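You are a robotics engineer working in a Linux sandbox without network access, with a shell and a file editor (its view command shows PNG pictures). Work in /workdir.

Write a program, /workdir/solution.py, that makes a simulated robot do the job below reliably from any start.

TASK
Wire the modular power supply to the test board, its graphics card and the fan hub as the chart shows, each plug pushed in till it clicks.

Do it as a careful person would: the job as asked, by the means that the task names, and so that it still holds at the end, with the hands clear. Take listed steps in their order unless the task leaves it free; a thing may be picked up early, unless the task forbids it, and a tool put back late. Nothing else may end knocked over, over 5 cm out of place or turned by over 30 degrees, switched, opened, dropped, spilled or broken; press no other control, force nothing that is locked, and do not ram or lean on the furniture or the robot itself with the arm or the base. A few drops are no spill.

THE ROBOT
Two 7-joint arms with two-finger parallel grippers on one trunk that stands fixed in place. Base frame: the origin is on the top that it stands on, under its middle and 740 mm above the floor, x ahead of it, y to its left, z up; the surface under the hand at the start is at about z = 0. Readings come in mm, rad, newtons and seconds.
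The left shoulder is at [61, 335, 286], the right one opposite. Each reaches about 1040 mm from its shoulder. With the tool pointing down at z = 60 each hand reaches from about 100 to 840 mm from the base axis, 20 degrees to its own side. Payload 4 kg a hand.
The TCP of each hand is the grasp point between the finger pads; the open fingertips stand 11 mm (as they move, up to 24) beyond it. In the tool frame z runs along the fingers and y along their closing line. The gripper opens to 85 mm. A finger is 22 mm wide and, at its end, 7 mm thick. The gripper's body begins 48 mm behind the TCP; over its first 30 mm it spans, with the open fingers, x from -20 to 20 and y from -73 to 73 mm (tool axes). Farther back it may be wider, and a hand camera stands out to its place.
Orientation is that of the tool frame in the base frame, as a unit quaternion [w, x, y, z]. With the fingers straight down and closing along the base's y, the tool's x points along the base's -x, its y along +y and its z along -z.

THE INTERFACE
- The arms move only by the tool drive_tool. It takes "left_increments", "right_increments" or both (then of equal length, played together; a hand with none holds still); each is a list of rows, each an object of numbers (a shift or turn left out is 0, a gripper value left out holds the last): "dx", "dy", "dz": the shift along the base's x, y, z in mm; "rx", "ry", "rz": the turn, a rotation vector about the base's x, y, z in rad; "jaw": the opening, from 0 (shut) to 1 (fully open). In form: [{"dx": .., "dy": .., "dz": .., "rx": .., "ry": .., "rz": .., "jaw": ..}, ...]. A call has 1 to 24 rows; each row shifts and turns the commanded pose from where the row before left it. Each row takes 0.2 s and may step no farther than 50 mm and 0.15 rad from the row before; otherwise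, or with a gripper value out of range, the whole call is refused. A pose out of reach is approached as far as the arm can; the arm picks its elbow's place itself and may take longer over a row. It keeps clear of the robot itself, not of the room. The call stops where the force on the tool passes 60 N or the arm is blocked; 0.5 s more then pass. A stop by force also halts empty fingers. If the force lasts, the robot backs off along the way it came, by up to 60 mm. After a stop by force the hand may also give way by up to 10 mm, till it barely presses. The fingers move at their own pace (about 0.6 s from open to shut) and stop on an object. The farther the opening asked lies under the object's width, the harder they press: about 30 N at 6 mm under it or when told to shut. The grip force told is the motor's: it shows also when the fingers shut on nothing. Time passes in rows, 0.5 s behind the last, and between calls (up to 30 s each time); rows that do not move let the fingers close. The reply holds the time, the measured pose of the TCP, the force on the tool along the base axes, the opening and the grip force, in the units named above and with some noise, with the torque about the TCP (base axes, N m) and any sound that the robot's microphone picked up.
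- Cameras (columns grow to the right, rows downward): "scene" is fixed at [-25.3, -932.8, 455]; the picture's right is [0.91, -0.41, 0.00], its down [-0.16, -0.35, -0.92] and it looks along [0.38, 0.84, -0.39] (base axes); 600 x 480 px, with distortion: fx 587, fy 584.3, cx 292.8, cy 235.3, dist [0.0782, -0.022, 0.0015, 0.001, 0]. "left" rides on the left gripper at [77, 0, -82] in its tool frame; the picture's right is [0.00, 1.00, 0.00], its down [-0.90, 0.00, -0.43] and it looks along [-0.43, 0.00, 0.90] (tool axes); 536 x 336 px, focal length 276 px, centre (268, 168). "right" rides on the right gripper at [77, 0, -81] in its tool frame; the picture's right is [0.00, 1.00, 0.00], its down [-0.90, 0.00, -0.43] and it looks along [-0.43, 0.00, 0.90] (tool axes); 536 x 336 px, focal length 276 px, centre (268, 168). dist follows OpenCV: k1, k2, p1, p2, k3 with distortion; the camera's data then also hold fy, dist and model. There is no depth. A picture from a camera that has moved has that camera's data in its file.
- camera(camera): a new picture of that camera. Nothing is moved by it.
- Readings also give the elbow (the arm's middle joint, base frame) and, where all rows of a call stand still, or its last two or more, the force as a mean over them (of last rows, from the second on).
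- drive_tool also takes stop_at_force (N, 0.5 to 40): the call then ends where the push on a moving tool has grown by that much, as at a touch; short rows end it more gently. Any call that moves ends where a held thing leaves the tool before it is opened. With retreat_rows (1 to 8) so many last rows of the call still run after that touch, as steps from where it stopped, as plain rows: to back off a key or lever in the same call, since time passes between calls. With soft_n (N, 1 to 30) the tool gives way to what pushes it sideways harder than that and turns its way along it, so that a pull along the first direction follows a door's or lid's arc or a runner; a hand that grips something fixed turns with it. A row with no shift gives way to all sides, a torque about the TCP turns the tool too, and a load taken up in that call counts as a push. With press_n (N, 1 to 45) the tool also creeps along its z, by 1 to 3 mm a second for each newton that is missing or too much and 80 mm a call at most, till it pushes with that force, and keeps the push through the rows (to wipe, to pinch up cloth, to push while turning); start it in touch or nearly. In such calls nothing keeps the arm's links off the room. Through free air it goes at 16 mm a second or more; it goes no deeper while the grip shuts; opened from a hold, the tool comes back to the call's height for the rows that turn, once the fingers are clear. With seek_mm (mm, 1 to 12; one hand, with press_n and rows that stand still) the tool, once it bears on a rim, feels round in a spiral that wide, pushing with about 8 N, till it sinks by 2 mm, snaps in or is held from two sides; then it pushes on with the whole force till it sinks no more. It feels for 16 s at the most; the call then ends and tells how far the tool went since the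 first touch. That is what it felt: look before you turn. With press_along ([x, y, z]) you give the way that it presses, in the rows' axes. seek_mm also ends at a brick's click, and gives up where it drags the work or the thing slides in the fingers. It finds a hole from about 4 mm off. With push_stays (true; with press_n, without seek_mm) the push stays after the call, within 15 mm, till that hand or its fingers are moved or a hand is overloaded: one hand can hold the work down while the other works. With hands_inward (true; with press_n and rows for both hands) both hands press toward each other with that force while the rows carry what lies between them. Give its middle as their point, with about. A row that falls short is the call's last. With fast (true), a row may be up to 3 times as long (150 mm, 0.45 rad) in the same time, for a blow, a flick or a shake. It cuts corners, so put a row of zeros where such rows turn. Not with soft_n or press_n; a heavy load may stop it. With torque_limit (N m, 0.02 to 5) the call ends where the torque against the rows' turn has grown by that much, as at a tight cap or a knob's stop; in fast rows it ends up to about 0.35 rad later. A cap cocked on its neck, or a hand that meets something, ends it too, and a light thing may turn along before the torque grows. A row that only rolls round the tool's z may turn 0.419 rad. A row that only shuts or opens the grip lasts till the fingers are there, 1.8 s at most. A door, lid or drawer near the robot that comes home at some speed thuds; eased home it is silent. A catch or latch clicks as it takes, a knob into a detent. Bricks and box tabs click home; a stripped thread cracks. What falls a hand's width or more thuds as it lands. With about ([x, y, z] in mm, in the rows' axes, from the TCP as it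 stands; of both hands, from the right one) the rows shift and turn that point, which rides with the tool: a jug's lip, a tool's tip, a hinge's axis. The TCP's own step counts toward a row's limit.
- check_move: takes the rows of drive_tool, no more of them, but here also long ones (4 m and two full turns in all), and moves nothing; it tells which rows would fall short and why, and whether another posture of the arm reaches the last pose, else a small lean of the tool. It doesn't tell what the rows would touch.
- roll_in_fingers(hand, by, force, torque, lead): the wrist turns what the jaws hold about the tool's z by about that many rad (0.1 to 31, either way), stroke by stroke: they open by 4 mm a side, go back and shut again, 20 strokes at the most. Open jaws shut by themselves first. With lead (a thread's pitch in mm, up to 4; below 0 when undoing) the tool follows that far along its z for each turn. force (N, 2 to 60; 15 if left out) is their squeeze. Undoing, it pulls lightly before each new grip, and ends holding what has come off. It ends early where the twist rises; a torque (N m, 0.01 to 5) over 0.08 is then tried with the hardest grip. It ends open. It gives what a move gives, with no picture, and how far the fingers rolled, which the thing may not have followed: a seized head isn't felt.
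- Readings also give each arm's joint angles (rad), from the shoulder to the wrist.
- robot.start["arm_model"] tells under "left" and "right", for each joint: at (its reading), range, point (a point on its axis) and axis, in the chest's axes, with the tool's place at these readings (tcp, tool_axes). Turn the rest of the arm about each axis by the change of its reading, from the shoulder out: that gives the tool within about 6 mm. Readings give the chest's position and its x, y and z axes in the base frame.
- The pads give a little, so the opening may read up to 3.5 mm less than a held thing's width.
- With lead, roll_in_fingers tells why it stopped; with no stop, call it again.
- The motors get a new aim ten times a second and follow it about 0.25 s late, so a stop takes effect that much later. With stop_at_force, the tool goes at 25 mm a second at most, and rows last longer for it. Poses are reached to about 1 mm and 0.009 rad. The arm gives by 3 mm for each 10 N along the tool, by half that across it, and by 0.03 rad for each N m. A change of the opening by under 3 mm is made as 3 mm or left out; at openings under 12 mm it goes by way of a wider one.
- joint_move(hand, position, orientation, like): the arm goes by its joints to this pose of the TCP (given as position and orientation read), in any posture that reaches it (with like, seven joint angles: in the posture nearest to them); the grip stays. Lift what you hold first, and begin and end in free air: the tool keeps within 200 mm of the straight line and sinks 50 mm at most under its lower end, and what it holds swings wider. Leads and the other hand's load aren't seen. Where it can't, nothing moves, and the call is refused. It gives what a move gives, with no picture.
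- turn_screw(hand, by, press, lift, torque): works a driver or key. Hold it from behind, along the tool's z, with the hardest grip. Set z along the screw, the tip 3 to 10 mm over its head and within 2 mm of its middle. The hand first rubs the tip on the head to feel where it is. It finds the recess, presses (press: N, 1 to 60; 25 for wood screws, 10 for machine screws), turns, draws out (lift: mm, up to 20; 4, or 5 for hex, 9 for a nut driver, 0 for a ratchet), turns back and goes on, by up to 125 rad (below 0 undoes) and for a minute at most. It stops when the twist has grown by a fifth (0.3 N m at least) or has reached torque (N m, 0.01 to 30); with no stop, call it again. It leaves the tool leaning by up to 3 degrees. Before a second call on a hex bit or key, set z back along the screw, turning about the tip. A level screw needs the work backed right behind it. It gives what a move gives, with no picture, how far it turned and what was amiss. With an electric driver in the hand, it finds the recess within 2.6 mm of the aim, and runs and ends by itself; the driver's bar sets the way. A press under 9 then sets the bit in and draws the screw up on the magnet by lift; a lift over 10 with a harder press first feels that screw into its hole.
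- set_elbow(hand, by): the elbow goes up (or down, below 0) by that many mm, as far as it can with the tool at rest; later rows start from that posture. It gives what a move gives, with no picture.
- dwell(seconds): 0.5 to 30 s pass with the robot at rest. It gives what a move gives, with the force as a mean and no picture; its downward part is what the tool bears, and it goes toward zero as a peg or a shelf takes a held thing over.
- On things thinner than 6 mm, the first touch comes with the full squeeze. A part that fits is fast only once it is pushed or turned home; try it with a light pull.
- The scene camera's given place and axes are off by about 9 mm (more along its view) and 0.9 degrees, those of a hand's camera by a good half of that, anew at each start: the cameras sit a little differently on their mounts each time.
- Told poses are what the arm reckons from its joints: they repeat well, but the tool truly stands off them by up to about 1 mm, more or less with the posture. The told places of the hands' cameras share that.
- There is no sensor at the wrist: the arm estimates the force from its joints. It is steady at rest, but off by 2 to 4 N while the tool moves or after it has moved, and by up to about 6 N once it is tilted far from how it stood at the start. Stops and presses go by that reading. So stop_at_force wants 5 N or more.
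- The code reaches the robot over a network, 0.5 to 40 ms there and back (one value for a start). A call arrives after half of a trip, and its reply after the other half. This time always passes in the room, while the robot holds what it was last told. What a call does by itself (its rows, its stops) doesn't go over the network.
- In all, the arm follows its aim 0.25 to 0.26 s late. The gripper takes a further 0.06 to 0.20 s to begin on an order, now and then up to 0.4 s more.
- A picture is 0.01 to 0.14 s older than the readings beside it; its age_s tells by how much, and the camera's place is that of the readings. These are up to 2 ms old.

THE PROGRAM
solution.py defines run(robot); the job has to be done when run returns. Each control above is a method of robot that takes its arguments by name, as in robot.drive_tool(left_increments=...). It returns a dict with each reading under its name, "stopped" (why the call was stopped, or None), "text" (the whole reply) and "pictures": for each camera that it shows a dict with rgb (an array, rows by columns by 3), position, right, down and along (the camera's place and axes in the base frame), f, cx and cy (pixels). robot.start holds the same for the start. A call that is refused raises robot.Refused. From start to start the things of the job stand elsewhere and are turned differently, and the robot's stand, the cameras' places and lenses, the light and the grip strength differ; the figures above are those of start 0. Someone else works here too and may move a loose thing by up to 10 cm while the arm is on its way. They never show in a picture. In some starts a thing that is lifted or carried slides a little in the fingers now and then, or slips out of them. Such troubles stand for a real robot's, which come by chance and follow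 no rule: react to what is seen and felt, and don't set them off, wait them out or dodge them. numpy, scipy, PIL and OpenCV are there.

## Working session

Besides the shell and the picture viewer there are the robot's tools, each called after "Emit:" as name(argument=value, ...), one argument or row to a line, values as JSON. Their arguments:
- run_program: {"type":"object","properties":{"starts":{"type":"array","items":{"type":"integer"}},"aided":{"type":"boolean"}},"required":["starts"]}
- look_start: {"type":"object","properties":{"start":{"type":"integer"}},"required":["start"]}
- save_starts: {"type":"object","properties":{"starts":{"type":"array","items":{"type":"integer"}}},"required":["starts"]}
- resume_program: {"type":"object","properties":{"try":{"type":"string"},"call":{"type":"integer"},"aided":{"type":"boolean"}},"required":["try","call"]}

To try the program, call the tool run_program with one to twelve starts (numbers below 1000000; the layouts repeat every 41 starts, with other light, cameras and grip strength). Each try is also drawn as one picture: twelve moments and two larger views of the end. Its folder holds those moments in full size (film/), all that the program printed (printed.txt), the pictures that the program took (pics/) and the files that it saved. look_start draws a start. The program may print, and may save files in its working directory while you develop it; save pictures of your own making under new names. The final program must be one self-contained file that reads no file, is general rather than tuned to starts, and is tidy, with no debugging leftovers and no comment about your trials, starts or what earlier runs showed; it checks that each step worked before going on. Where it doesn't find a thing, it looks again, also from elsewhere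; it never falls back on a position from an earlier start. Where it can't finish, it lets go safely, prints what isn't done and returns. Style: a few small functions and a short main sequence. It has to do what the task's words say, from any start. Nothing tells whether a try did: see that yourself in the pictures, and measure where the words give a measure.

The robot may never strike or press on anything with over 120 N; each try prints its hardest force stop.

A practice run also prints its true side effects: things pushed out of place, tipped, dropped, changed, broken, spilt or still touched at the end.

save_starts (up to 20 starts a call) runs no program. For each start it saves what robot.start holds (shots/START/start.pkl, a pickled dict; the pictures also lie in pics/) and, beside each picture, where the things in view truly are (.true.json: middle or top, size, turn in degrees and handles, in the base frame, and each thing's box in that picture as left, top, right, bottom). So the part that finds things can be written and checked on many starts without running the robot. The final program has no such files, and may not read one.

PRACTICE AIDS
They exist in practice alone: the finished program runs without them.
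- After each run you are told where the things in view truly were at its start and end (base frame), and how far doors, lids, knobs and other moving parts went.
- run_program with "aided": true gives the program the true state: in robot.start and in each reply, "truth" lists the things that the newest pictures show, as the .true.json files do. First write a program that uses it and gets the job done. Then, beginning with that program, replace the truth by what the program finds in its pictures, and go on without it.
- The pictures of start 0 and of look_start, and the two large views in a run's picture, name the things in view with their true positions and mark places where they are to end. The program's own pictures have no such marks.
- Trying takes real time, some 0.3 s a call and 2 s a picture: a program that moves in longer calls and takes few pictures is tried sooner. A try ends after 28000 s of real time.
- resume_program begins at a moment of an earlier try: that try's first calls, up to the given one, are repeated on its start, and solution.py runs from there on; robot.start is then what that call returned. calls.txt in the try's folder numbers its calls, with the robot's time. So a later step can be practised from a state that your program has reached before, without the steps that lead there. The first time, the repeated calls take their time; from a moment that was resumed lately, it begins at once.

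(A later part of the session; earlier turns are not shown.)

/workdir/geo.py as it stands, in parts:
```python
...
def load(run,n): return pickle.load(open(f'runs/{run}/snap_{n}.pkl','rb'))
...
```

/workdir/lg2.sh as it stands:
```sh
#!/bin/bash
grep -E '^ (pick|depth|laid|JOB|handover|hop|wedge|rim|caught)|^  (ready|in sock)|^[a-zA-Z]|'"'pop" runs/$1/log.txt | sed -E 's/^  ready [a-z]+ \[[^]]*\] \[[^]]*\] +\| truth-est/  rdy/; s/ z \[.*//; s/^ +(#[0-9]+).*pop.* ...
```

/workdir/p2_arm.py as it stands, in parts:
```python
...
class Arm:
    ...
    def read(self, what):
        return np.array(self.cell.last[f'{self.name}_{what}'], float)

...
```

```bash
cd /workdir; for s in 3 9 10 17 0 25; do echo "== $s"; ./lg2.sh 024_start$s; done
```

```text
== 3
 |bench [461.2 -92.6 -0. 0. 0. 0.8] [0.32 0.44]
 |socket r body 0 40 |rdy [-0.2 0.3 -0.2] y0 t91 |rim -0.6~1.4~0.0~-0.1~-0.1~0.2~0.5~5.7 |d10.4 T |ok bla-p
 |handover r nose 0 72 |handover 30 |XX bla-t something is in the way of the left hand |laid 393 -244
 |XX bla-t left hand cannot look there
 |XX bla-t left hand cannot look there
 |handover r nose -10 86 |handover 27 |rdy [-0.7 0.1 0.1] y-90 t1 |rim -0.0~9.0 |d9.0 T |ok bla-t
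 |socket l body -10 49 |rdy [-0.2 -0.3 -0.2] y0 t90 |rim 3.7~-0.2~4.1 |d13.0 T |ok blu-p
 |handover l nose 0 67 |handover 24 |rdy [-1. -0.7 0.2] y1 t1 |rim 0.4~4.9 |d9.4 T |ok blu-f
 |handover l nose 0 45 |handover 21 |rdy [0.2 0.5 0.5] y1 t1 |rim 0.3~3.8 |d9.3 T |ok whi-t
 |socket l body 0 65 |rdy [1.4 0.1 -0.6] y0 t89 |rim -1.2~4.4 |d8.1 T |ok whi-p
 |handover l nose 0 79 |handover 23 |rdy [-0.1 -0.8 1.4] y180 t3 |rim 0.4~3.7 |d9.1 T |ok red-t
 |lead r lead 15 92 |handover 20 |rdy [-4.9 -0.6 2.1] y188 t87 |rim 4.0~0.2~1.7 |d5.9 F |caught 0.4 |wedge [1.9 2.4] 0 |XX red-p plug did not click
 |in?0.13,-7.3 |socket r body -20 11 |rdy [-1.8 0.2 1.7] y82 t96 |rim 0.3~-0.0~2.3 |d3.5 F |caught 0.6 |wedge [2.3 2.3] 0 |XX red-p plug did not click
 |in?-0.43,-7. |XX red-p no loose red plug was found
 |in?-0.5,-0.4 |lead l lead 0 44 |handover 20 |rdy [-0.7 -0.3 -3.3] y266 t81 |rim -0.4~0.8~1.3~0.7~3.8 |d4.4 F |caught 0.3 |wedge [12. 22.2] 0 |XX red-p plug did not click |Not done: the red plug is not in the power supply.
 |in?0.73,-0.8 |in?0.08,0.3 |in?-0.23,-1.1 |in?0.63,-0.5 |in?0.7,-0.7 |in?0.77,-1.1 |in?-0.46,-1.4 |in?-0.89,0.3
== 9
 |bench [414.6 -193.9 -0. 0. 0. 0.6] [0.32 0.46]
 |socket l body 0 42 |XX bla-p no free way for the left arm
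 |socket l body -10 52 |rdy [0. -0.2 -0.3] y-1 t91 |rim -1.5~1.2~0.3~0.5~0.7~1.9 |d6.2 F |caught 0.2 |wedge [0.3 3.4] 1 |ok bla-p
 |socket l body 60 106 |XX bla-t left arm did not get there: None
 |handover r nose -50 103 |handover 56 |rdy [4.8 1. -13. ] y-89 t40 |rim -1.3~0.0~0.2~0.5~0.6~1.3~1.6 |d3.6 F |caught 8.3 |rdy [9.7 0.4 -16.9] y-89 t58 |rim -19.7 |rdy [9.1 -0.8 -13.8] y270 t85 |rim -18.8 |XX bla-t plug did not find the socket
 |in?-0.64,-1. |XX bla-t no loose black plug was found
 |in?-0.49,-0.1 |handover r nose 20 100 |handover 57 |XX bla-t right arm did not get there: stopped (right hand): 
 |socket r body -10 51 |rdy [-0.4 0.7 -0.4] y1 t87 |rim 0.5~3.8 |d10.4 T |ok blu-p
 |handover r nose 0 69 |handover 22 |rdy [-0.2 0.1 -0.1] y0 t2 |rim 0.3~4.4 |d9.5 T |ok blu-f
 |handover r nose 0 61 |handover 25 |rdy [-0.6 0.2 0.5] y-1 t4 |rim 0.2~2.9 |d11.9 T |ok whi-t
 |lead r lead 45 77 |handover 22 |rdy [-6.6 0.9 2.3] y181 t67 |rim 9.1 |rdy [2.6 1.3 8.4] y181 t48 |rim 0.6~1.0~0.9~1.1~-0.7~-0.2~-0.8~0.4~-0.6~-0.5~-0.6~0.1~-0.4~-1.0 |rdy [2.6 0.9 0.5] y178 t45 |rim -0.3~0.3~1.4~0.1~1.8 |d2.3 F |caught 1.4 |wedge [11.9 25.5] 0 |XX whi-p plug did not click
 |in?-0.65,-0.3 |XX whi-p no loose white plug was found
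 |in?-0.57,-0. |XX whi-p no loose white plug was found
 |in?-0.45,0.1 |handover l nose -170 67 |handover 38 |rdy [0.6 0.6 -0.8] y-2 t88 |rim -3.8~0.1~0.4~3.9 |d6.5 T |ok whi-p
 |handover l nose 0 74 |handover 22 |rdy [-2. -1. 2.] y180 t4 |rim 1.0~8.6 |d9.6 T |ok red-t
 |lead r lead 15 95 |handover 23 |rdy [-4.8 -4. 11.4] y1 t88 |rim 6.2~0.1~10.0~-0.0~10.4~8.7~8.9~8.9~9.7~9.3~8.5~8.6~10.7~0.1 |rdy [13.3 -3.5 1.7] y-1 t92 |rim -8.8 |rdy [22.8 -3.4 1. ] y-1 t86 |rim -19.4 |XX red-p plug did not find the socket |laid 242 -272
 |in?-0.73,-0.1 |XX red-p no loose red plug was found
 |in?-0.87,-0.6 |handover r flat -20 45 |handover 19 |rdy [-0.4 -0.2 -0.2] y-1 t91 |rim -0.4~4.4 |d8.5 T |ok red-p |Not done: the black plug is not in the test board.
 |in?0.53,-1.5 |in?-0.61,-0. |in?0.52,-1. |in?0.74,-0.6 |in?0.48,-2. |in?1.05,-1.5 |in?0.42,-0.2 |in?0.81,-0.5
== 10
 |bench [511.2 -143.3 0. 0. 0. 0.3] [0.4 0.47]
 |socket r body 0 35 |rdy [-0.4 -2. -0.1] y0 t89 |rim 0.0~2.9 |d10.1 T |ok bla-p
 |handover r nose 0 77 |handover 28 |XX bla-t left arm did not get there: stopped (left hand): th
 |handover r nose 0 100 |handover 43 |rdy [3.4 -0.8 -3.2] y269 t11 |rim -8.8 |rdy [-1.6 0.7 -0.6] y270 t4 |rim 1.9~-0.1~2.6 |d5.9 F |caught 0.9 |POP#278 |wedge [10.2 12.5] 0 |XX bla-t plug did not click |in?-0.64,-4.3 |the black plug came out of the power supply
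 |in?-0.68,0.2 |handover r flat -180 76 |XX bla-p jaws missed the plug
 |in?-0.71,-1.5 |lead l lead 45 75 |XX bla-p something is in the way of the left hand
 |in?-0.57,-0.7 |socket r body 10 42 |rdy [3.3 -1.1 -2.7] y-2 t100 |rim -2.3~-0.2~0.5~0.2~1.3~0.7~1.2~0.6~3.4 |d12.7 T |ok bla-p
 |in?-0.45,0.2 |XX bla-t no loose black plug was found
 |in?-0.52,-0.4 |XX bla-t no loose black plug was found
 |socket r body 0 46 |rdy [1.2 -0.1 -0.5] y0 t88 |rim -0.7~4.3 |d8.3 T |ok blu-p
 |handover r nose 0 65 |handover 21 |rdy [1.3 0.5 -0.5] y0 t3 |rim -1.3~3.5 |d8.8 T |ok blu-f
 |handover l nose 0 47 |handover 21 |rdy [0. -2.1 1.2] y0 t4 |rim -0.2~4.6 |d9.0 T |ok whi-t
 |socket l body 10 63 |rdy [0.4 0.4 -0.3] y1 t86 |rim -0.2~2.6 |d9.9 T |ok whi-p
 |handover r nose 0 74 |XX red-t plug must be taken anew
 |handover l nose -10 81 |handover 25 |rdy [0.2 0.6 -0.6] y180 t3 |rim 0.0~0.2~3.7 |d9.1 T |ok red-t
 |handover r flat 20 93 |handover 32 |rdy [0.9 -0.1 -2.8] y-2 t90 |rim -1.3~0.5~4.2 |d7.6 T |ok red-p |Not done: the black plug is not in the test board.
 |in?0.43,-2.3 |in?-0.5,-1.3 |in?0.14,-0.2 |in?0.64,-2.2 |in?0.05,-2. |in?0.65,0.5 |in?0.37,0. |in?0.81,0.1
== 17
 |bench [515.9 -143. 0. 0. 0. 0.7] [0.27 0.54]
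 |socket l body 10 32 |rdy [-0.6 -1. -0.6] y1 t94 |rim -2.2~3.1 |d10.8 T |ok bla-p
 |handover r nose 10 84 |handover 39 |rdy [2.6 -0.7 5.5] y-89 t14 |rim -3.5~2.9 |d2.1 F |caught 0.9 |wedge [1.6 10. ] 0 |XX bla-t plug did not click |POP#205 |in?-0.81,-0.7 |the black plug came out of the power supply
 |in?-0.77,-0.3 |socket l body 60 55 |XX bla-p something is in the way of the left hand
 |in?-0.71,-1.4 |socket r body 0 33 |rdy [-1.3 2.3 0.7] y0 t92 |rim -0.6~2.4 |d8.9 T |ok bla-p
 |in?-0.58,-0.4 |XX bla-t no loose black plug was found
 |in?-0.72,-1.4 |handover r flat 170 132 |XX bla-t plug must be taken anew |laid 343 -262
 |in?-0.67,-3.1 |handover r flat -180 106 |handover 38 |XX bla-t right arm did not get there: None |laid 350 -267
 |socket r body 0 46 |rdy [1.9 1.7 -0.5] y0 t89 |rim -2.1~0.1~3.9 |d7.3 T |ok blu-p
 |handover r nose 0 66 |handover 21 |rdy [-0.4 -1.1 0.7] y-1 t3 |rim 0.2~4.8 |d9.9 T |ok blu-f
 |handover l nose 0 55 |handover 22 |rdy [-0.6 0.5 -0.8] y0 t3 |rim -0.3~4.9 |d9.1 T |ok whi-t
 |lead r lead 45 91 |handover 21 |XX whi-p jaws missed the plug |laid 382 336
 |socket l body -20 86 |rdy [0.8 -0.9 -1.8] y2 t90 |rim -1.8~-0.2~2.0 |d7.1 F |caught 1.0 |wedge [11.1 22.1] 0 |XX whi-p plug did not click
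 |in?-0.79,-0.6 |XX whi-p no loose white plug was found
 |in?-0.24,-0.4 |lead l lead 45 54 |XX whi-p something is in the way of the left hand
 |handover r nose 0 65 |handover 18 |rdy [0.9 0.8 -0.2] y181 t2 |rim -1.7~5.1 |d7.9 T |ok red-t
 |handover l flat 10 97 |handover 32 |rdy [-2.5 1.2 -1.3] y1 t94 |rim 0.3~3.6 |d9.9 T |ok red-p |Not done: the black plug is not in the test board. |Not done: the white plug is not in the power supply.
 |in?0.48,-2.7 |in?-0.3,-0.3 |in?0.31,-1.9 |in?0.75,-0.7 |in?0.7,-2.1 |in?-0.85,-0.9 |in?0.52,-0.7 |in?0.65,-2.5
== 0
 |bench [463.3 -190.4 0. 0. 0. 1.4] [0.27 0.56]
 |socket r body 0 42 |rdy [-0.1 0.3 -0. ] y0 t92 |rim -0.6~2.8 |d8.9 T |ok bla-p
 |handover r nose 0 80 |handover 35 |rdy [-0.7 -0.4 0.8] y-90 t0 |rim 0.0~3.7 |d9.1 T |ok bla-t
 |socket r body 0 41 |rdy [0.4 1. -0.2] y0 t87 |rim -0.5~4.9 |d8.7 T |ok blu-p
 |handover r nose 0 65 |handover 22 |rdy [-1.4 0. 0.2] y0 t2 |rim -4.4~7.6~4.7 |d0.6 F |caught 6.5 |rdy [-1.7 -0.6 0.4] y0 t5 |rim 1.1~3.0 |d10.2 T |ok blu-f
 |handover l nose 0 45 |handover 21 |rdy [-0. 0.9 -1. ] y0 t3 |rim -0.5~3.1 |d9.6 T |ok whi-t
 |lead l lead 30 78 |handover 18 |XX whi-p jaws missed the plug |laid 410 163
 |socket l body -10 56 |rdy [0.7 0.1 0.2] y0 t87 |rim -1.2~3.4 |d8.3 T |ok whi-p
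 |handover l nose 0 77 |handover 22 |rdy [-1. -0.1 0.4] y180 t2 |rim 0.5~-0.3~0.1~3.6 |d9.6 T |ok red-t
 |handover r flat 20 175 |XX red-p plug must be taken anew |laid 325 208
 |lead r lead 15 102 |XX red-p plug must be taken anew |laid 312 204
 |socket l body 0 76 |rdy [-1.1 -0. -0.8] y178 t98 |rim 1.8~0.4~0.1~0.9~0.5~2.0 |d3.9 F |caught 0.9 |wedge [11.7 23.9] 0 |XX red-p plug did not click
 |in?-0.92,0.1 |XX red-p no loose red plug was found |Not done: the red plug is not in the power supply.
 |in?0.36,-0.3 |in?0.15,0.2 |in?0.71,-1.1 |in?0.7,-0.7 |in?0.46,-0.4 |in?0.23,-0.2 |in?0.45,-2.6 |in?-0.82,-0.
== 25
 |bench [361.9 -243.3 0. 0. 0. 0.4] [0.42 0.45]
 |socket l body 0 31 |rdy [0.4 0.2 -0.2] y1 t91 |rim -0.7~2.5 |d9.0 T |ok bla-p
 |table l body 0 133 |XX bla-t plug must be taken anew |laid 286 -417
 |handover r nose -10 92 |handover 37 |rdy [-0.8 -0. -1. ] y-89 t0 |rim -0.1~2.4 |d8.9 T |ok bla-t
 |table r body 0 125 |XX blu-p plug must be taken anew |laid 433 -408
 |table r body -10 121 |XX blu-p plug must be taken anew |laid 342 -400
 |handover r nose -180 91 |handover 44 |rdy [-0.2 -0.1 0.4] y2 t88 |rim -0.6~4.6 |d8.7 T |ok blu-p
 |handover r nose 0 67 |handover 23 |rdy [-0.4 -0.2 0.8] y1 t2 |rim 0.0~4.1 |d9.4 T |ok blu-f
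 |handover r nose 0 55 |handover 24 |XX whi-t right arm did not get there: stopped (right hand):  |laid 189 177
 |handover r nose -10 66 |handover 27 |rdy [0.5 -0.4 0.1] y1 t1 |rim -0.9~4.3 |d7.2 T |ok whi-t
 |handover r flat 0 98 |handover 28 |rdy [-0.5 -0.5 -2. ] y180 t89 |rim 9.3 |rdy [-0.4 -0.2 -2.9] y180 t88 |rim 0.3~1.6 |d1.7 F |caught 1.0 |wedge [11.5 22.6] 0 |XX whi-p plug did not click
 |in?-0.04,0.1 |socket l body -10 10 |XX whi-p jaws missed the plug
 |in?0.05,0.3 |socket r body -20 13 |XX whi-p jaws missed the plug
 |in?-0.02,-0.2 |socket l body -20 17 |XX whi-p plug is no longer there
 |handover r nose 10 81 |handover 24 |rdy [-0.6 -0.2 -0.5] y180 t3 |rim -0.7~5.3 |d8.6 T |ok red-t
 |handover l flat 20 161 |XX red-p plug must be taken anew |laid 195 180
 |lead r lead 30 98 |handover 27 |rdy [-5.2 0.7 6.6] y183 t91 |rim 4.6~0.2~0.5~0.1~0.7~0.3~0.4~0.6~0.6~0.8~0.6~0.6~10.0~1.8 |d12.9 F |caught 7.0 |rdy [-3.1 2.7 4.1] y-71 t98 |rim 3.6~0.2~-0.2~0.5~-0.1~1.3~0.2~0.4~0.0~-0.1~0.8~0.7~8.3~0.1 |rdy [11.8 4.1 -0.8] y255 t109 |rim -14.9 |XX red-p plug did not find the socket |laid 179 -333
 |in?-0.89,0.4 |lead l lead 45 77 |XX red-p something is in the way of the left hand
 |in?-0.93,0.6 |lead l lead 15 90 |handover 32 |XX red-p something is in the way of the right hand |laid 222 -369 |Not done: the white plug is not in the power supply. |Not done: the red plug is not in the power supply.
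 |in?0.72,0.1 |in?0.36,-0.8 |in?0.11,-1.6 |in?0.6,-1.2 |in?0.58,-1.8 |in?0.24,-0.3 |in?0.2,-0.8 |in?-0.88,0.3
```

```bash
cd /workdir && for s in 12 21 37 38 14 20; do echo "== $s"; ./lg2.sh 024_start$s; done
```

```text
== 12
 |bench [411. -242.9 0. 0. 0. 0.3] [0.43 0.39]
 |socket l body 0 26 |rdy [-0. -1.1 0.5] y0 t96 |rim -0.3~0.5~0.1~0.5~0.5~0.7~3.6 |d9.2 T |ok bla-p
 |lead r lead -15 109 |handover 50 |XX bla-t plug has turned in the fingers |laid 198 -381
 |handover r nose -60 106 |handover 53 |rdy [0.3 0.9 -0.2] y-90 t1 |rim 0.1~1.2~0.1~-0.1~0.2~0.0~0.5~1.3~0.3~1.5 |d9.6 T |ok bla-t
 |socket r body -10 45 |rdy [0.7 0.6 -0.9] y0 t89 |rim -0.3~0.3~4.2 |d8.2 F |ok blu-p
 |handover r nose 0 66 |handover 21 |rdy [-0.9 -0.4 0.5] y-2 t2 |rim 0.1~1.3~-0.0~1.4~0.2~2.6 |d9.5 T |ok blu-f
 |handover l nose 0 42 |handover 20 |rdy [1.3 0.4 -1.4] y0 t3 |rim -1.4~2.8 |d8.4 T |ok whi-t
 |socket l body -30 75 |XX whi-p plug must be taken anew |laid 318 237
 |lead r lead 0 95 |XX whi-p plug must be taken anew |laid 343 281
 |handover r flat 0 96 |handover 27 |XX whi-p right arm did not get there: stopped (right hand): 
 |lead r lead 15 103 |handover 23 |XX whi-p jaws missed the plug |laid 349 333
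 |handover r nose 0 72 |handover 22 |rdy [-1. -0.4 -0. ] y181 t2 |rim -0.0~3.2 |d9.4 T |ok red-t
 |lead r lead 30 103 |handover 22 |rdy [10.1 -1.6 10. ] y85 t73 |rim -9.3 |rdy [12.6 -3.8 12. ] y89 t72 |rim -2.6~-2.6~-3.0~-2.4~-2.9~-2.9~-3.0~-2.9~-1.6~-2.8~-3.5~-2.4~-4.1~-2.2 |rdy [20.3 -2.8 8.4] y88 t49 |rim -19.6 |XX red-p plug did not find the socket
 |in?-0.89,0.2 |socket l body 10 24 |rdy [2.5 0.6 -2. ] y-1 t90 |rim -1.9~4.5 |d7.4 T |ok red-p |Not done: the white plug is not in the power supply.
 |in?0.66,0.3 |in?0.2,-0. |in?-0.09,0.2 |in?0.7,-0.1 |in?0.61,-0.4 |in?-0.81,0.3 |in?0.52,-0.3 |in?0.82,-0.5
== 21
 |bench [363.2 -192.2 0. 0. 0. 0.6] [0.34 0.45]
 |socket l body 0 25 |rdy [1. 0.4 0.3] y-1 t89 |rim -0.2~4.0 |d8.6 T |ok bla-p
 |handover r nose -50 113 |handover 73 |XX bla-t no free way for the left arm |laid 167 -375
 |handover r nose -70 130 |XX bla-t something is in the way of the right hand
 |handover r nose -60 124 |handover 66 |XX bla-t left arm did not get there: None |laid 296 -337
 |handover r nose -20 101 |handover 35 |rdy [-0.2 0.2 -0.2] y-90 t2 |rim 0.6~4.6 |d9.7 T |ok bla-t
 |table r body -10 112 |XX blu-p plug must be taken anew |laid 360 -353
 |socket l body 10 40 |rdy [0. 0.6 -0.2] y0 t89 |rim -0.4~3.1 |d8.8 T |ok blu-p
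 |handover r nose -10 64 |handover 22 |rdy [-0.3 0.6 0.3] y0 t1 |rim -0.0~3.6 |d9.2 T |ok blu-f
 |handover r nose 0 55 |handover 27 |rdy [-0.4 -0.6 0.2] y0 t1 |rim -0.1~2.8 |d9.1 T |ok whi-t
 |lead r lead 0 104 |handover 26 |XX whi-p jaws missed the plug |laid 184 228
 |handover r flat 0 87 |handover 30 |rdy [-0.1 0.2 -0.3] y0 t92 |rim 0.1~4.7 |d9.1 T |ok whi-p
 |handover r nose 0 70 |handover 21 |rdy [0.1 -0.7 0.8] y181 t2 |rim -0.3~5.7 |d9.0 T |ok red-t
 |handover l flat 20 161 |XX red-p plug must be taken anew |laid 243 218
 |lead r lead 15 97 |handover 26 |XX red-p something is in the way of the left hand |laid 177 220
 |lead r lead 0 116 |handover 31 |rdy [0.7 0.2 -5.9] y180 t91 |rim 8.2 |rdy [-2. -0.3 -0.4] y181 t94 |rim 6.4~1.6 |d8.9 F |caught 1.4 |wedge [11.5 28. ] 0 |XX red-p plug did not click
 |in?0.12,-0.1 |socket l body -10 10 |XX red-p plug is no longer there |Not done: the red plug is not in the power supply.
 |in?0.64,-1.1 |in?0.35,-1.8 |in?-0.1,-1.4 |in?0.65,-1. |in?0.59,-0.9 |in?0.99,-0.7 |in?0.6,0.1 |in?-0.68,-0.4
== 37
 |bench [419.6 -142.9 0. 0. 0. -0.1] [0.25 0.57]
 |socket l body 10 24 |rdy [-0.7 0.4 0.2] y0 t92 |rim -0.3~2.7 |d9.8 T |ok bla-p
 |handover l nose 0 97 |XX bla-t left arm did not get there: None
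 |socket l body 60 104 |rdy [0.5 -0.4 -1.6] y-89 t1 |rim 0.2~6.3 |d9.4 T |ok bla-t
 |socket l body 0 28 |rdy [-0. -0.3 0.6] y0 t88 |rim -0.4~0.1~3.0 |d5.4 F |caught 0.4 |wedge [-6.4 -0.6] 1 |ok blu-p
 |handover r nose 0 67 |handover 22 |rdy [-0.4 0.2 1.3] y0 t2 |rim 0.6~0.1~0.2~4.0 |d10.0 T |ok blu-f
 |handover l nose 0 43 |handover 20 |XX whi-t left arm did not get there: stopped (left hand): th
 |handover r nose 0 50 |handover 23 |rdy [-1.8 0.6 0.9] y-1 t1 |rim 1.3~4.2 |d10.4 T |ok whi-t
 |socket l body -10 66 |rdy [0.4 0.1 0.5] y0 t87 |rim -1.5~0.4~2.9 |d5.6 F |caught 0.6 |wedge [-1.7 5. ] 1 |ok whi-p
 |handover l nose 0 84 |handover 24 |rdy [-1.2 -0.5 0.2] y180 t3 |rim 1.1~3.8 |d10.1 T |ok red-t
 |table l body 160 154 |XX red-p plug must be taken anew |laid 309 282
 |socket l body 40 83 |rdy [-0.9 0.1 -0.8] y181 t90 |rim -0.1~0.2~0.3~2.1 |d1.8 F |caught 1.2 |wedge [10.6 23.1] 0 |XX red-p plug did not click
 |in?-0.69,0.1 |lead l lead 0 55 |XX red-p something is in the way of the left hand
 |in?-0.82,-0.8 |XX red-p no loose red plug was found |Not done: the red plug is not in the power supply.
 |in?0.2,-0.5 |in?0.44,0.2 |in?0.52,-0.9 |in?0.69,0.2 |in?0.58,-1.4 |in?0.32,-2.3 |in?0.33,-0. |in?-0.91,-0.1
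== 38
 |bench [463.2 -191.3 0. 0. 0. 1.1] [0.27 0.52]
 |socket l body 0 38 |rdy [0.1 -0.8 -0.2] y0 t92 |rim -1.0~1.4~1.1~-0.0~3.2 |d10.5 T |ok bla-p
 |handover r nose -10 85 |handover 32 |rdy [-0.5 0. 0.7] y-89 t0 |rim 0.5~4.8 |d9.1 T |ok bla-t
 |socket r body 0 35 |rdy [-0.3 0.1 -0.1] y0 t88 |rim -0.1~2.9 |d9.5 T |ok blu-p
 |handover r nose -10 61 |handover 21 |XX blu-f left arm did not get there: None |laid 361 -384
 |handover r nose 20 68 |handover 22 |rdy [-0.5 -0.6 -0.1] y0 t2 |rim 0.4~2.4 |d9.6 T |ok blu-f
 |handover r nose -180 59 |handover 22 |rdy [-0.2 0.4 -0.2] y-1 t2 |rim 0.3~5.0 |d9.7 T |ok whi-t
 |lead r lead 15 95 |handover 27 |rdy [1.7 -0.2 -7.3] y180 t88 |rim -2.6~-0.3~0.3~0.1~0.4~0.5~0.5~0.4~0.6~0.7~0.4~0.6~2.1 |d2.0 F |caught 1.0 |wedge [12.3 22.5] 0 |XX whi-p plug did not click
 |in?-0.49,-0.1 |socket r body 0 27 |rdy [-0.4 0.8 -4.1] y179 t89 |rim -0.7~0.1~1.2~0.2~0.1~0.6~0.6~0.7~0.9~2.1 |d4.6 F |caught 0.8 |wedge [0.1 22.9] 0 |XX whi-p plug did not click
 |in?-0.37,-0.9 |lead r lead 45 67 |XX whi-p jaws missed the plug
 |in?-0.63,-0.6 |XX whi-p no loose white plug was found
 |socket r body 60 96 |rdy [-0.7 0.1 -0.7] y180 t0 |rim -0.5~4.5 |d8.3 T |ok red-t
 |XX red-p no loose red plug was found
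 |lead l lead -15 88 |XX red-p something is in the way of the left hand
 |lead l lead 30 91 |XX red-p something is in the way of the left hand
 |lead l lead 45 97 |XX red-p something is in the way of the left hand |Not done: the white plug is not in the power supply. |Not done: the red plug is not in the power supply.
 |in?0.28,-0.4 |in?0.34,-1.1 |in?0.69,-0.9 |in?0.8,-1.1 |in?0.6,-0.2 |in?-0.55,0.1 |in?0.53,-2.5 |in?-0.82,0.4
== 14
 |bench [516.2 -140.4 0. 0. 0. 1.3] [0.28 0.48]
 |socket l body 0 36 |rdy [-0.7 0.1 0.7] y1 t90 |rim 0.2~1.7 |d9.6 T |ok bla-p
 |handover r nose 0 76 |handover 29 |rdy [-0.3 0.4 0.5] y-90 t2 |rim -0.9~2.8 |d8.5 T |ok bla-t
 |socket r body 0 35 |XX blu-p plug slipped out of the fingers
 |socket r body 10 40 |rdy [0.4 -0.7 -0.6] y0 t88 |rim -0.6~3.0 |d8.5 T |ok blu-p
 |handover r nose 0 57 |handover 21 |rdy [-0.4 0.2 -0.1] y0 t1 |rim -0.5~4.5 |d8.6 T |ok blu-f
 |handover r nose 10 44 |handover 20 |rdy [-0.2 0.5 -0.9] y0 t2 |rim -0.7~4.0 |d9.0 T |ok whi-t
 |socket l body 0 64 |rdy [-0.3 0.4 0.1] y-1 t87 |rim -0.2~5.3 |d8.8 T |ok whi-p
 |XX red-t left hand cannot look there
 |XX red-t left hand cannot look there
 |XX red-t left hand cannot look there
 |XX red-t left hand cannot look there
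 |XX red-p left arm did not get there: None
 |XX red-p left arm did not get there: None
 |socket l body 0 78 |rdy [-0.5 0.4 1.3] y-1 t105 |rim -0.0~5.2 |d9.3 T |ok red-p |Not done: the red plug is not in the test board.
 |in?0.49,0.1 |in?0.49,-0.7 |in?0.48,-0.4 |in?0.5,-0.4 |in?0.6,-0.7 |in?0.6,-0. |in?-0.8,-8.1 |in?0.49,-1.6
== 20
 |bench [517.8 -144. 0. 0. 0. 1.7] [0.17 0.61]
 |socket l body 0 29 |rdy [0.4 -0.9 -0.1] y1 t90 |rim -0.2~3.8 |d10.0 T |ok bla-p
 |handover r nose 0 80 |XX bla-t jaws missed the plug
 |handover r nose 20 91 |handover 41 |rdy [2.3 2.3 -6.5] y269 t4 |rim -4.4~0.1~0.4~0.1~0.7~0.5~0.3~0.7~0.7~0.6~-0.3~0.5~0.8~-0.6 |rdy [0.6 -0.1 -3.7] y269 t8 |rim -1.5~1.0~1.7 |d3.0 F |caught 0.9 |wedge [-0.7 22.8] 0 |XX bla-t plug did not click
 |in?-0.44,-0.7 |XX bla-t no loose black plug was found
 |in?-0.57,-0.5 |handover l nose -180 72 |XX bla-t something is in the way of the left hand
 |socket r body 0 46 |rdy [-0.2 -0.5 -0.2] y0 t88 |rim -0.8~4.4 |d8.8 T |ok blu-p
 |handover r nose 0 68 |handover 22 |rdy [-0.1 0.1 0. ] y0 t2 |rim 1.0~8.6 |d9.6 T |ok blu-f
 |handover r nose 10 48 |handover 19 |rdy [-0.4 -0.5 0.3] y0 t1 |rim 0.0~4.7 |d9.2 T |ok whi-t
 |socket l body 0 67 |rdy [1.7 0.3 0. ] y-1 t87 |rim -2.1~1.6 |d-0.4 F |caught 1.0 |wedge [11.4 22.5] 0 |XX whi-p plug did not click
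 |in?-0.34,0.3 |lead r lead 30 126 |XX whi-p plug must be taken anew |laid 138 81
 |in?-0.82,0.4 |XX whi-p no loose white plug was found
 |in?-0.84,0.5 |lead l lead 30 73 |handover 20 |rdy [0.3 0.5 0.3] y-3 t90 |rim -1.1~5.4 |d7.9 T |ok whi-p
 |XX red-t left hand cannot look there
 |handover l nose 0 82 |handover 23 |rdy [-0. -1. 0.5] y180 t0 |rim -1.1~5.0 |d7.7 T |ok red-t
 |handover r flat 10 97 |handover 27 |XX red-p no free way for the left arm |laid 321 286
 |lead r lead 0 100 |handover 26 |rdy [0.5 -0.2 0.5] y0 t92 |rim -0.6~4.3 |d8.7 T |ok red-p |Not done: the black plug is not in the test board.
 |in?0.75,-1.4 |in?-0.07,-0.2 |in?0.24,0.4 |in?0.74,-1.3 |in?0.63,-1.5 |in?0.78,-1.2 |in?-0.13,-3.6 |in?0.83,0.5
```

```bash
cd /workdir && cat > t46.py <<'E'
import pickle,sys,re
for s in (3,9,10,17,0,25,12,21,37,38,14,20):
    run=f'024_start{s}'; L=open(f'runs/{run}/log.txt').read().split('\n'); job=None; out={}
    for l in L:
        if l.startswith(' JOB'): job=l.split()
        if job and job[1] in('white','red') and job[2]=='power' and job[-1]=='0' and l.startswith('  plug'):
            out.setdefault(job[1],[]).append(re.sub(' +',' ',l[7:]).replace('truth-est','')[:120])
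        if job and job[1] in('white','red') and job[2]=='power' and job[-1]=='0' and ' snap ' in l and job[1] not in out: last=l.split()[2]; out['n'+job[1]]=last
    print(s,out.get('nwhite'),*out.get('white',[])[:1]); print(s,out.get('nred'),*out.get('red',[])[:1])
E
python3 t46.py; python3 - <<'E'
import pickle
s=pickle.load(open('/workdir/runs/024_start3/snap_100.pkl','rb')); print([t for t in s['truth'] if 'plug' in t['name']][:1]); print([t['name'] for t in s['truth']])
E
```

```text
3 80 white [346.8 316.1 6.3] [41 10 -7] -0.0 0.38 0.8 |  [ 0.5 -0.4 0.5] yaw 41.0 tilt 79 z [-2.0, 21.0]
3 102 red [172.3 158.3 8.8] [114 16 -82] -0.7 0.36 0.5 |  [0.3 0.3 0. ] yaw 175.0 tilt 74 z [-2.0, 24.0]
9 124 white [237.2 -56.1 13.5] [-90 5 -47] 0.0 0.17 0.23 |  [-116.8 72.6 103. ] yaw 0.0 tilt 1 z [23.0, 60.0]
9 233 red [281.2 199.2 8.1] [ 76 10 -81] -0.3 0.41 0.71 |  [ 0.6 -0.1 0.6] yaw 123.0 tilt 80 z [-2.0, 21.0]
10 178 white [363.1 275.5 6.1] [53 12 -3] -0.1 0.4 0.85 |  [ 0.5 -0.7 0.3] yaw 54.0 tilt 74 z [-2.0, 23.0]
10 209 red [286. 189.5 9.9] [ 85 23 -79] 2.3 0.34 0.63 |  [-0.2 -1.5 -0.1] yaw 137.0 tilt 68 z [-1.0, 30.0]
17 167 white [248. 151.2 22.7] [ 89 3 -95] 0.0 0.28 -0.05 |  [129.1 9. -94.8] yaw 137.0 tilt 61 z [-2.0, 34.0]
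17 256 red [409.8 121.9 27.9] [-121 -9 -82] 0.0 0.2 -0.22 |  [-77.7 -1.6 -19.3] yaw 138.0 tilt 62 z [-2.0, 29.0]
0 71 white [387. 147.5 12.8] [69 33 60] -0.6 0.32 0.72 |  [ 0.5 0.1 -0.1] yaw 28.0 tilt 58 z [-2.0, 37.0]
0 107 red [285.8 151. 9.7] [ 85 18 -125] -1.5 0.38 0.81 |  [ 0.6 0.4 -0.2] yaw 244.0 tilt 73 z [-4.0, 26.0]
25 115 white [196.1 82.9 12.1] [15 31 93] 0.4 0.38 0.59 |  [ 1.1 -0. -0.6] yaw -81.0 tilt 60 z [-2.0, 34.0]
25 160 red [314.5 100.4 9.9] [ 53 28 -91] -0.6 0.36 0.68 |  [ 0.8 -0.4 -0. ] yaw 141.0 tilt 61 z [-2.0, 29.0]
12 79 white [352. 179.3 9.6] [ 55 7 -38] -0.5 0.36 0.91 |  [ 0.6 -0.5 -0.4] yaw 62.0 tilt 83 z [-1.0, 26.0]
12 127 red [272.8 143.5 8.6] [ 77 17 -90] -0.3 0.41 0.79 |  [-0.4 0.3 -1. ] yaw 167.0 tilt 72 z [-2.0, 24.0]
21 101 white [249.4 231.1 10.6] [ 144 0 -125] 0.2 0.37 0.83 |  [-0.1 -0.1 -0.6] yaw -35.0 tilt 90 z [-2.0, 21.0]
21 139 red [304.9 150.9 9.9] [ 59 28 -90] -0.6 0.38 0.71 |  [ 0.5 -0.2 0.7] yaw 147.0 tilt 60 z [-2.0, 29.0]
37 80 white [332.8 285.4 6.3] [76 9 -7] 0.3 0.34 0.83 |  [-0.3 -0.6 0.4] yaw 78.0 tilt 79 z [-2.0, 21.0]
37 102 red [223.2 191.9 10.2] [ 94 23 -131] -0.2 0.36 0.7 |  [ 0.9 0.6 -0.3] yaw 252.0 tilt 68 z [-4.0, 28.0]
38 76 white [341. 284.1 10.3] [132 5 48] 1.1 0.34 0.86 |  [0. 1. 1.5] yaw 128.0 tilt 86 z [1.0, 26.0]
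38 157 red [397. 136.9 10.6] [64 35 89] -0.1 0.34 0.53 |  [ 0.8 -0.2 0.3] yaw -25.0 tilt 54 z [-1.0, 32.0]
14 76 white [344.4 97.5 31.6] [-132 -23 103] 0.0 0.22 -0.39 
14 None
20 141 white [433.4 247.4 8.4] [ 58 21 -11] 1.0 0.32 0.78 |  [ 1.2 -0.4 0.3] yaw 61.0 tilt 67 z [-2.0, 28.0]
20 233 red [273.4 189.7 9.7] [ 89 20 -73] 2.9 0.33 0.6 |  [-0.6 -2.8 0.4] yaw 136.0 tilt 72 z [2.0, 31.0]
[{'name': 'black twenty-four-pin plug', 'centre': [368.0, -57.0, 33.0], 'size': [52.0, 14.0, 37.0], 'yaw': -91.0, 'tilt': 86, 'foot_top_z': [25.0, 41.0]}]
['twenty-four-pin power lead', 'black twenty-four-pin plug', 'black twenty-four-pin plug', 'eight-pin power lead', 'white eight-pin plug', 'white eight-pin plug', 'six-pin power lead', 'red six-pin plug', 'red six-pin plug', 'four-pin power lead', 'blue four-pin plug', 'blue four-pin plug', 'wiring chart']
```

```bash
cd /workdir && f(){ awk -v j=" JOB $2" 'index($0,j)==1{f=1;next} /^ JOB/{f=0} f' runs/024_start$1/log.txt | awk '/ snap /{n=$3} /^  (plug|refit|ready|take)|^ (pick|hand|laid)|^[a-z]/{print n, $0}' | sed -E 's/ +/ /g; s/truth-est//; s/ z \[.*//; s/\[ /[/g' | cut -c1-170; }; f 3 "red power supply 0"; echo; f 0 "red power supply 1";  f 0 "red power supply 2"; echo; f 25 "white power supply 0"; echo;  f 37 "red power supply 1"; echo; f 38 "white power supply 0"; declare -f f > f.sh
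```

```text
102 plug red [172.3 158.3 8.8] [114 16 -82] -0.7 0.36 0.5 |  [0.3 0.3 0. ] yaw 175.0 tilt 74
102 plug red [169.4 157.9 18.1] [113 26 100] 0.0 0.19 0.14 |  [3.8 -10. 1.1] yaw 175.0 tilt 74
104 plug red [172.5 158.4 8.5] [114 14 -83] -1.3 0.36 0.58 |  [0.2 -0.3 0.4] yaw 175.0 tilt 74
104 plug red [172.6 157.8 9.1] [113 18 -83] -1.0 0.31 0.59 |  [0.9 0.9 -0.2] yaw 175.0 tilt 74
110 plug red [172.3 158.5 8.6] [114 14 -83] -1.3 0.35 0.66 |  [0. 0.1 0.2] yaw 175.0 tilt 74
110 pick lead right lead 15 -88 [172.3 158.5 8.6 -65.1 -74.7 100.3] 92
111 refit red [171.8 158.5 8.7] [113 15 -83] [0.2 -0.1 0.4 -0.2 1.5 0.6] 107 108 [0.3 0.51] |  [-0.2 0.3 -0.5] yaw 175.0 tilt 74
112 refit red [184.1 160.1 53.2] [117 0 -89] [-2.3 3.1 -7.9 -6.3 -3.7 -17.8] -16 13 [0.18 -0.84] |  [-8.5 16.4 8.1] yaw 164.0 tilt 46
112 handover 20 [329.6 -119.8 158.8 -27. 3.3 21.3]
114 refit red [314.8 -111.7 140.5] [50 40 -26] [-8.2 19.9 -11. -12.1 15.9 38.4] -26 70 [0.17 0.57] |  [-4. -0.4 2.8] yaw -33.0 tilt 49
116 refit red [314.9 -111.8 141.2] [49 36 -29] [-0.5 -0.2 0.4 -2.6 -3.4 -2.2] 83 90 [0.18 0.58] |  [-3.2 -0.8 3.1] yaw -33.0 tilt 49
116 take 10 [-1. -0. -0.2] 13.8
117 refit red [347.6 -133.4 63.8] [0 1 0] [0.8 -0.4 1. 0.2 1.3 0.1] 8 25 [0.1 -0.15] |  [-4.9 -0.6 2.1] yaw 188.0 tilt 87
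117 ready red [347.6 -133.4 63.8] [0 1 0] |  [-4.9 -0.6 2.1] yaw 188.0 tilt 87
117 red plug, power supply: the plug did not click

114 plug red [287.5 173.6 10.4] [92 25 -131] -0.8 0.39 0.84 |  [0.9 0. -0.6] yaw 249.0 tilt 66
114 pick lead right lead 15 -46 [287.5 173.6 10.4 -112.5 -96.4 70.5] 102
115 refit red [288. 172.4 9.7] [93 24 -132] [-0.8 1.1 0.4 -0.7 0.2 -1. ] 131 134 [0.34 0.73] |  [1.7 -1.2 -1.1] yaw 249.0 tilt 66
116 refit red [286. 166.9 53.8] [99 3 -106] [-2.4 2.9 6. 22.8 5.7 -24.4] 28 52 [0.31 0.45] |  [7.1 -8.2 -6.1] yaw 173.0 tilt 64
116 red plug, power supply: the plug must be taken anew
116 laid [312.4 204. 11.2 -75.7 -64.3 50.7]
122 plug red [298.2 183.3 7.7] [91 19 11] 1.6 0.32 0.88 |  [-0.5 -0.4 -0.3] yaw 267.0 tilt 71
122 pick socket left body 0 -14 [298.2 183.3 7.7 -6.9 22.9 88.2] 76
123 refit red [298.1 183.9 7.9] [91 19 11] [0.5 0.1 0.3 0.8 -0.4 0.1] 120 120 [0.27 0.82] |  [-1. -0.5 -0.6] yaw 267.0 tilt 71
124 refit red [344.9 -233. 64.2] [0 -1 1] [0.4 0.1 0.3 0.6 -1.5 -0.1] 57 66 [0.2 0.21] |  [-1.1 -0. -0.8] yaw 178.0 tilt 98
124 ready red [344.9 -233. 64.2] [0 -1 1] |  [-1.1 -0. -0.8] yaw 178.0 tilt 98
124 red plug, power supply: the plug did not click

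115 plug white [196.1 82.9 12.1] [15 31 93] 0.4 0.38 0.59 |  [1.1 -0. -0.6] yaw -81.0 tilt 60
115 plug white [208.2 77.7 34. ] [13 30 86] 0.0 0.27 0.16 |  [3. -23.7 -9.8] yaw -81.0 tilt 60
117 plug white [316.5 -22.5 34. ] [85 14 46] 0.0 0.17 0.14 |  [44.7 17.7 5.4] yaw 0.0 tilt 2
117 plug white [362.2 72.6 19.7] [85 -31 -106] -0.6 0.18 -0.12 |  [-30.4 -60.9 26.7] yaw 0.0 tilt 2
123 plug white [185.4 114.5 10. ] [45 8 -44] 0.3 0.25 0.84 |  [-0.4 -0.8 -3. ] yaw 235.0 tilt 80
123 pick handover right flat 0 14 [185.4 114.5 10. -45. -10.2 46. ] 98
124 refit white [185.2 114.7 10.1] [45 9 -44] [0. 0.2 0.2 0.8 1.1 0.6] 161 161 [0.3 0.72] |  [-0.4 -0.9 -3.5] yaw 235.0 tilt 80
124 handover 28 [336.1 -136.6 195.5 -41.3 23. 11.4]
126 refit white [338.5 -134.4 197.3] [9 24 -38] [1.3 -0.1 2.7 0.8 -4.5 4.3] 102 124 [0.25 0.3 ] |  [-1.4 1.1 -1.6] yaw 205.0 tilt 63
128 refit white [338.3 -134. 197.2] [9 24 -38] [-0.1 0.4 0.1 0.6 -0. -0.9] 114 114 [0.25 0.27] |  [-1.3 0.4 -1.8] yaw 205.0 tilt 63
128 take 10 [-1. -0. -0.2] 1.6
129 refit white [246.3 -206.7 63.4] [-1 -1 0] [-0.1 0.3 -0.2 -0.2 -1.2 -0.5] 48 49 [0.22 -0.02] |  [-0.5 -0.5 -2. ] yaw 180.0 tilt 89
129 ready white [246.3 -206.7 63.4] [-1 -1 0] |  [-0.5 -0.5 -2. ] yaw 180.0 tilt 89
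131 refit white [248.3 -206.9 64. ] [0 1 -1] [-0. -0.1 0. -0.5 0.7 0.2] 70 69 [0.16 0.07] |  [-0.4 -0.2 -2.9] yaw 180.0 tilt 88
131 ready white [248.3 -206.9 64. ] [0 1 -1] |  [-0.4 -0.2 -2.9] yaw 180.0 tilt 88
131 white plug, power supply: the plug did not click

109 plug red [290.2 235.8 6.5] [88 16 -2] 2.5 0.3 0.82 |  [-0.9 -0.2 0.2] yaw 267.0 tilt 74
109 pick socket left body 40 -22 [290.2 235.8 6.5 -13.8 10.5 87.8] 83
110 refit red [290.1 235.3 6.5] [87 15 -2] [-0.5 0. -0.1 0.9 -0.5 -0.8] 123 122 [0.3 0.9] |  [-0.3 -0.3 0.4] yaw 267.0 tilt 74
111 refit red [295.7 -184.7 64.1] [2 0 -1] [-0.5 0.1 -0. -1. -0.2 2.4] 115 114 [0.3 0.86] |  [-0.9 0.1 -0.8] yaw 181.0 tilt 90
111 ready red [295.7 -184.7 64.1] [2 0 -1] |  [-0.9 0.1 -0.8] yaw 181.0 tilt 90
111 red plug, power supply: the plug did not click

76 plug white [341. 284.1 10.3] [132 5 48] 1.1 0.34 0.86 |  [0. 1. 1.5] yaw 128.0 tilt 86
76 pick lead right lead 15 -66 [341. 284.1 10.3 18.5 56.4 120.8] 95
77 refit white [341.1 284.5 10.6] [132 4 48] [0.2 0. 0.5 0.2 -0.4 0.6] 125 126 [0.31 0.46] |  [-0.2 1.1 1.1] yaw 128.0 tilt 86
78 refit white [344. 276.7 45.8] [135 -16 68] [-5.8 -9.7 -11.4 20.3 -9.1 21.2] 17 39 [0.24 -0.28] |  [12.2 13.5 7. ] yaw 130.0 tilt 82
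78 handover 27 [332.4 80.9 140.1 20.5 47.6 133.5]
80 refit white [326.1 73. 146.4] [146 9 48] [0.4 11.7 -2.1 7.4 12.7 -3.2] -15 -3 [0.1 -0.39] |  [9.1 3.2 6.1] yaw -59.0 tilt 75
82 refit white [324.8 85.9 156.2] [123 13 4] [6.7 1.4 14.7 -39.5 -6. -22.8] -13 87 [0.2 0.14] |  [0.8 2.7 -6.1] yaw -59.0 tilt 75
82 take -20 [-0.9 -0. 0.3] 5.8
83 refit white [346.2 -156.9 63.4] [-1 1 -1] [-0.5 0.4 -0.3 -0.7 0.9 -1.6] 89 91 [0.22 0.44] |  [1.7 -0.2 -7.3] yaw 180.0 tilt 88
83 ready white [346.2 -156.9 63.4] [-1 1 -1] |  [1.7 -0.2 -7.3] yaw 180.0 tilt 88
83 white plug, power supply: the plug did not click
```

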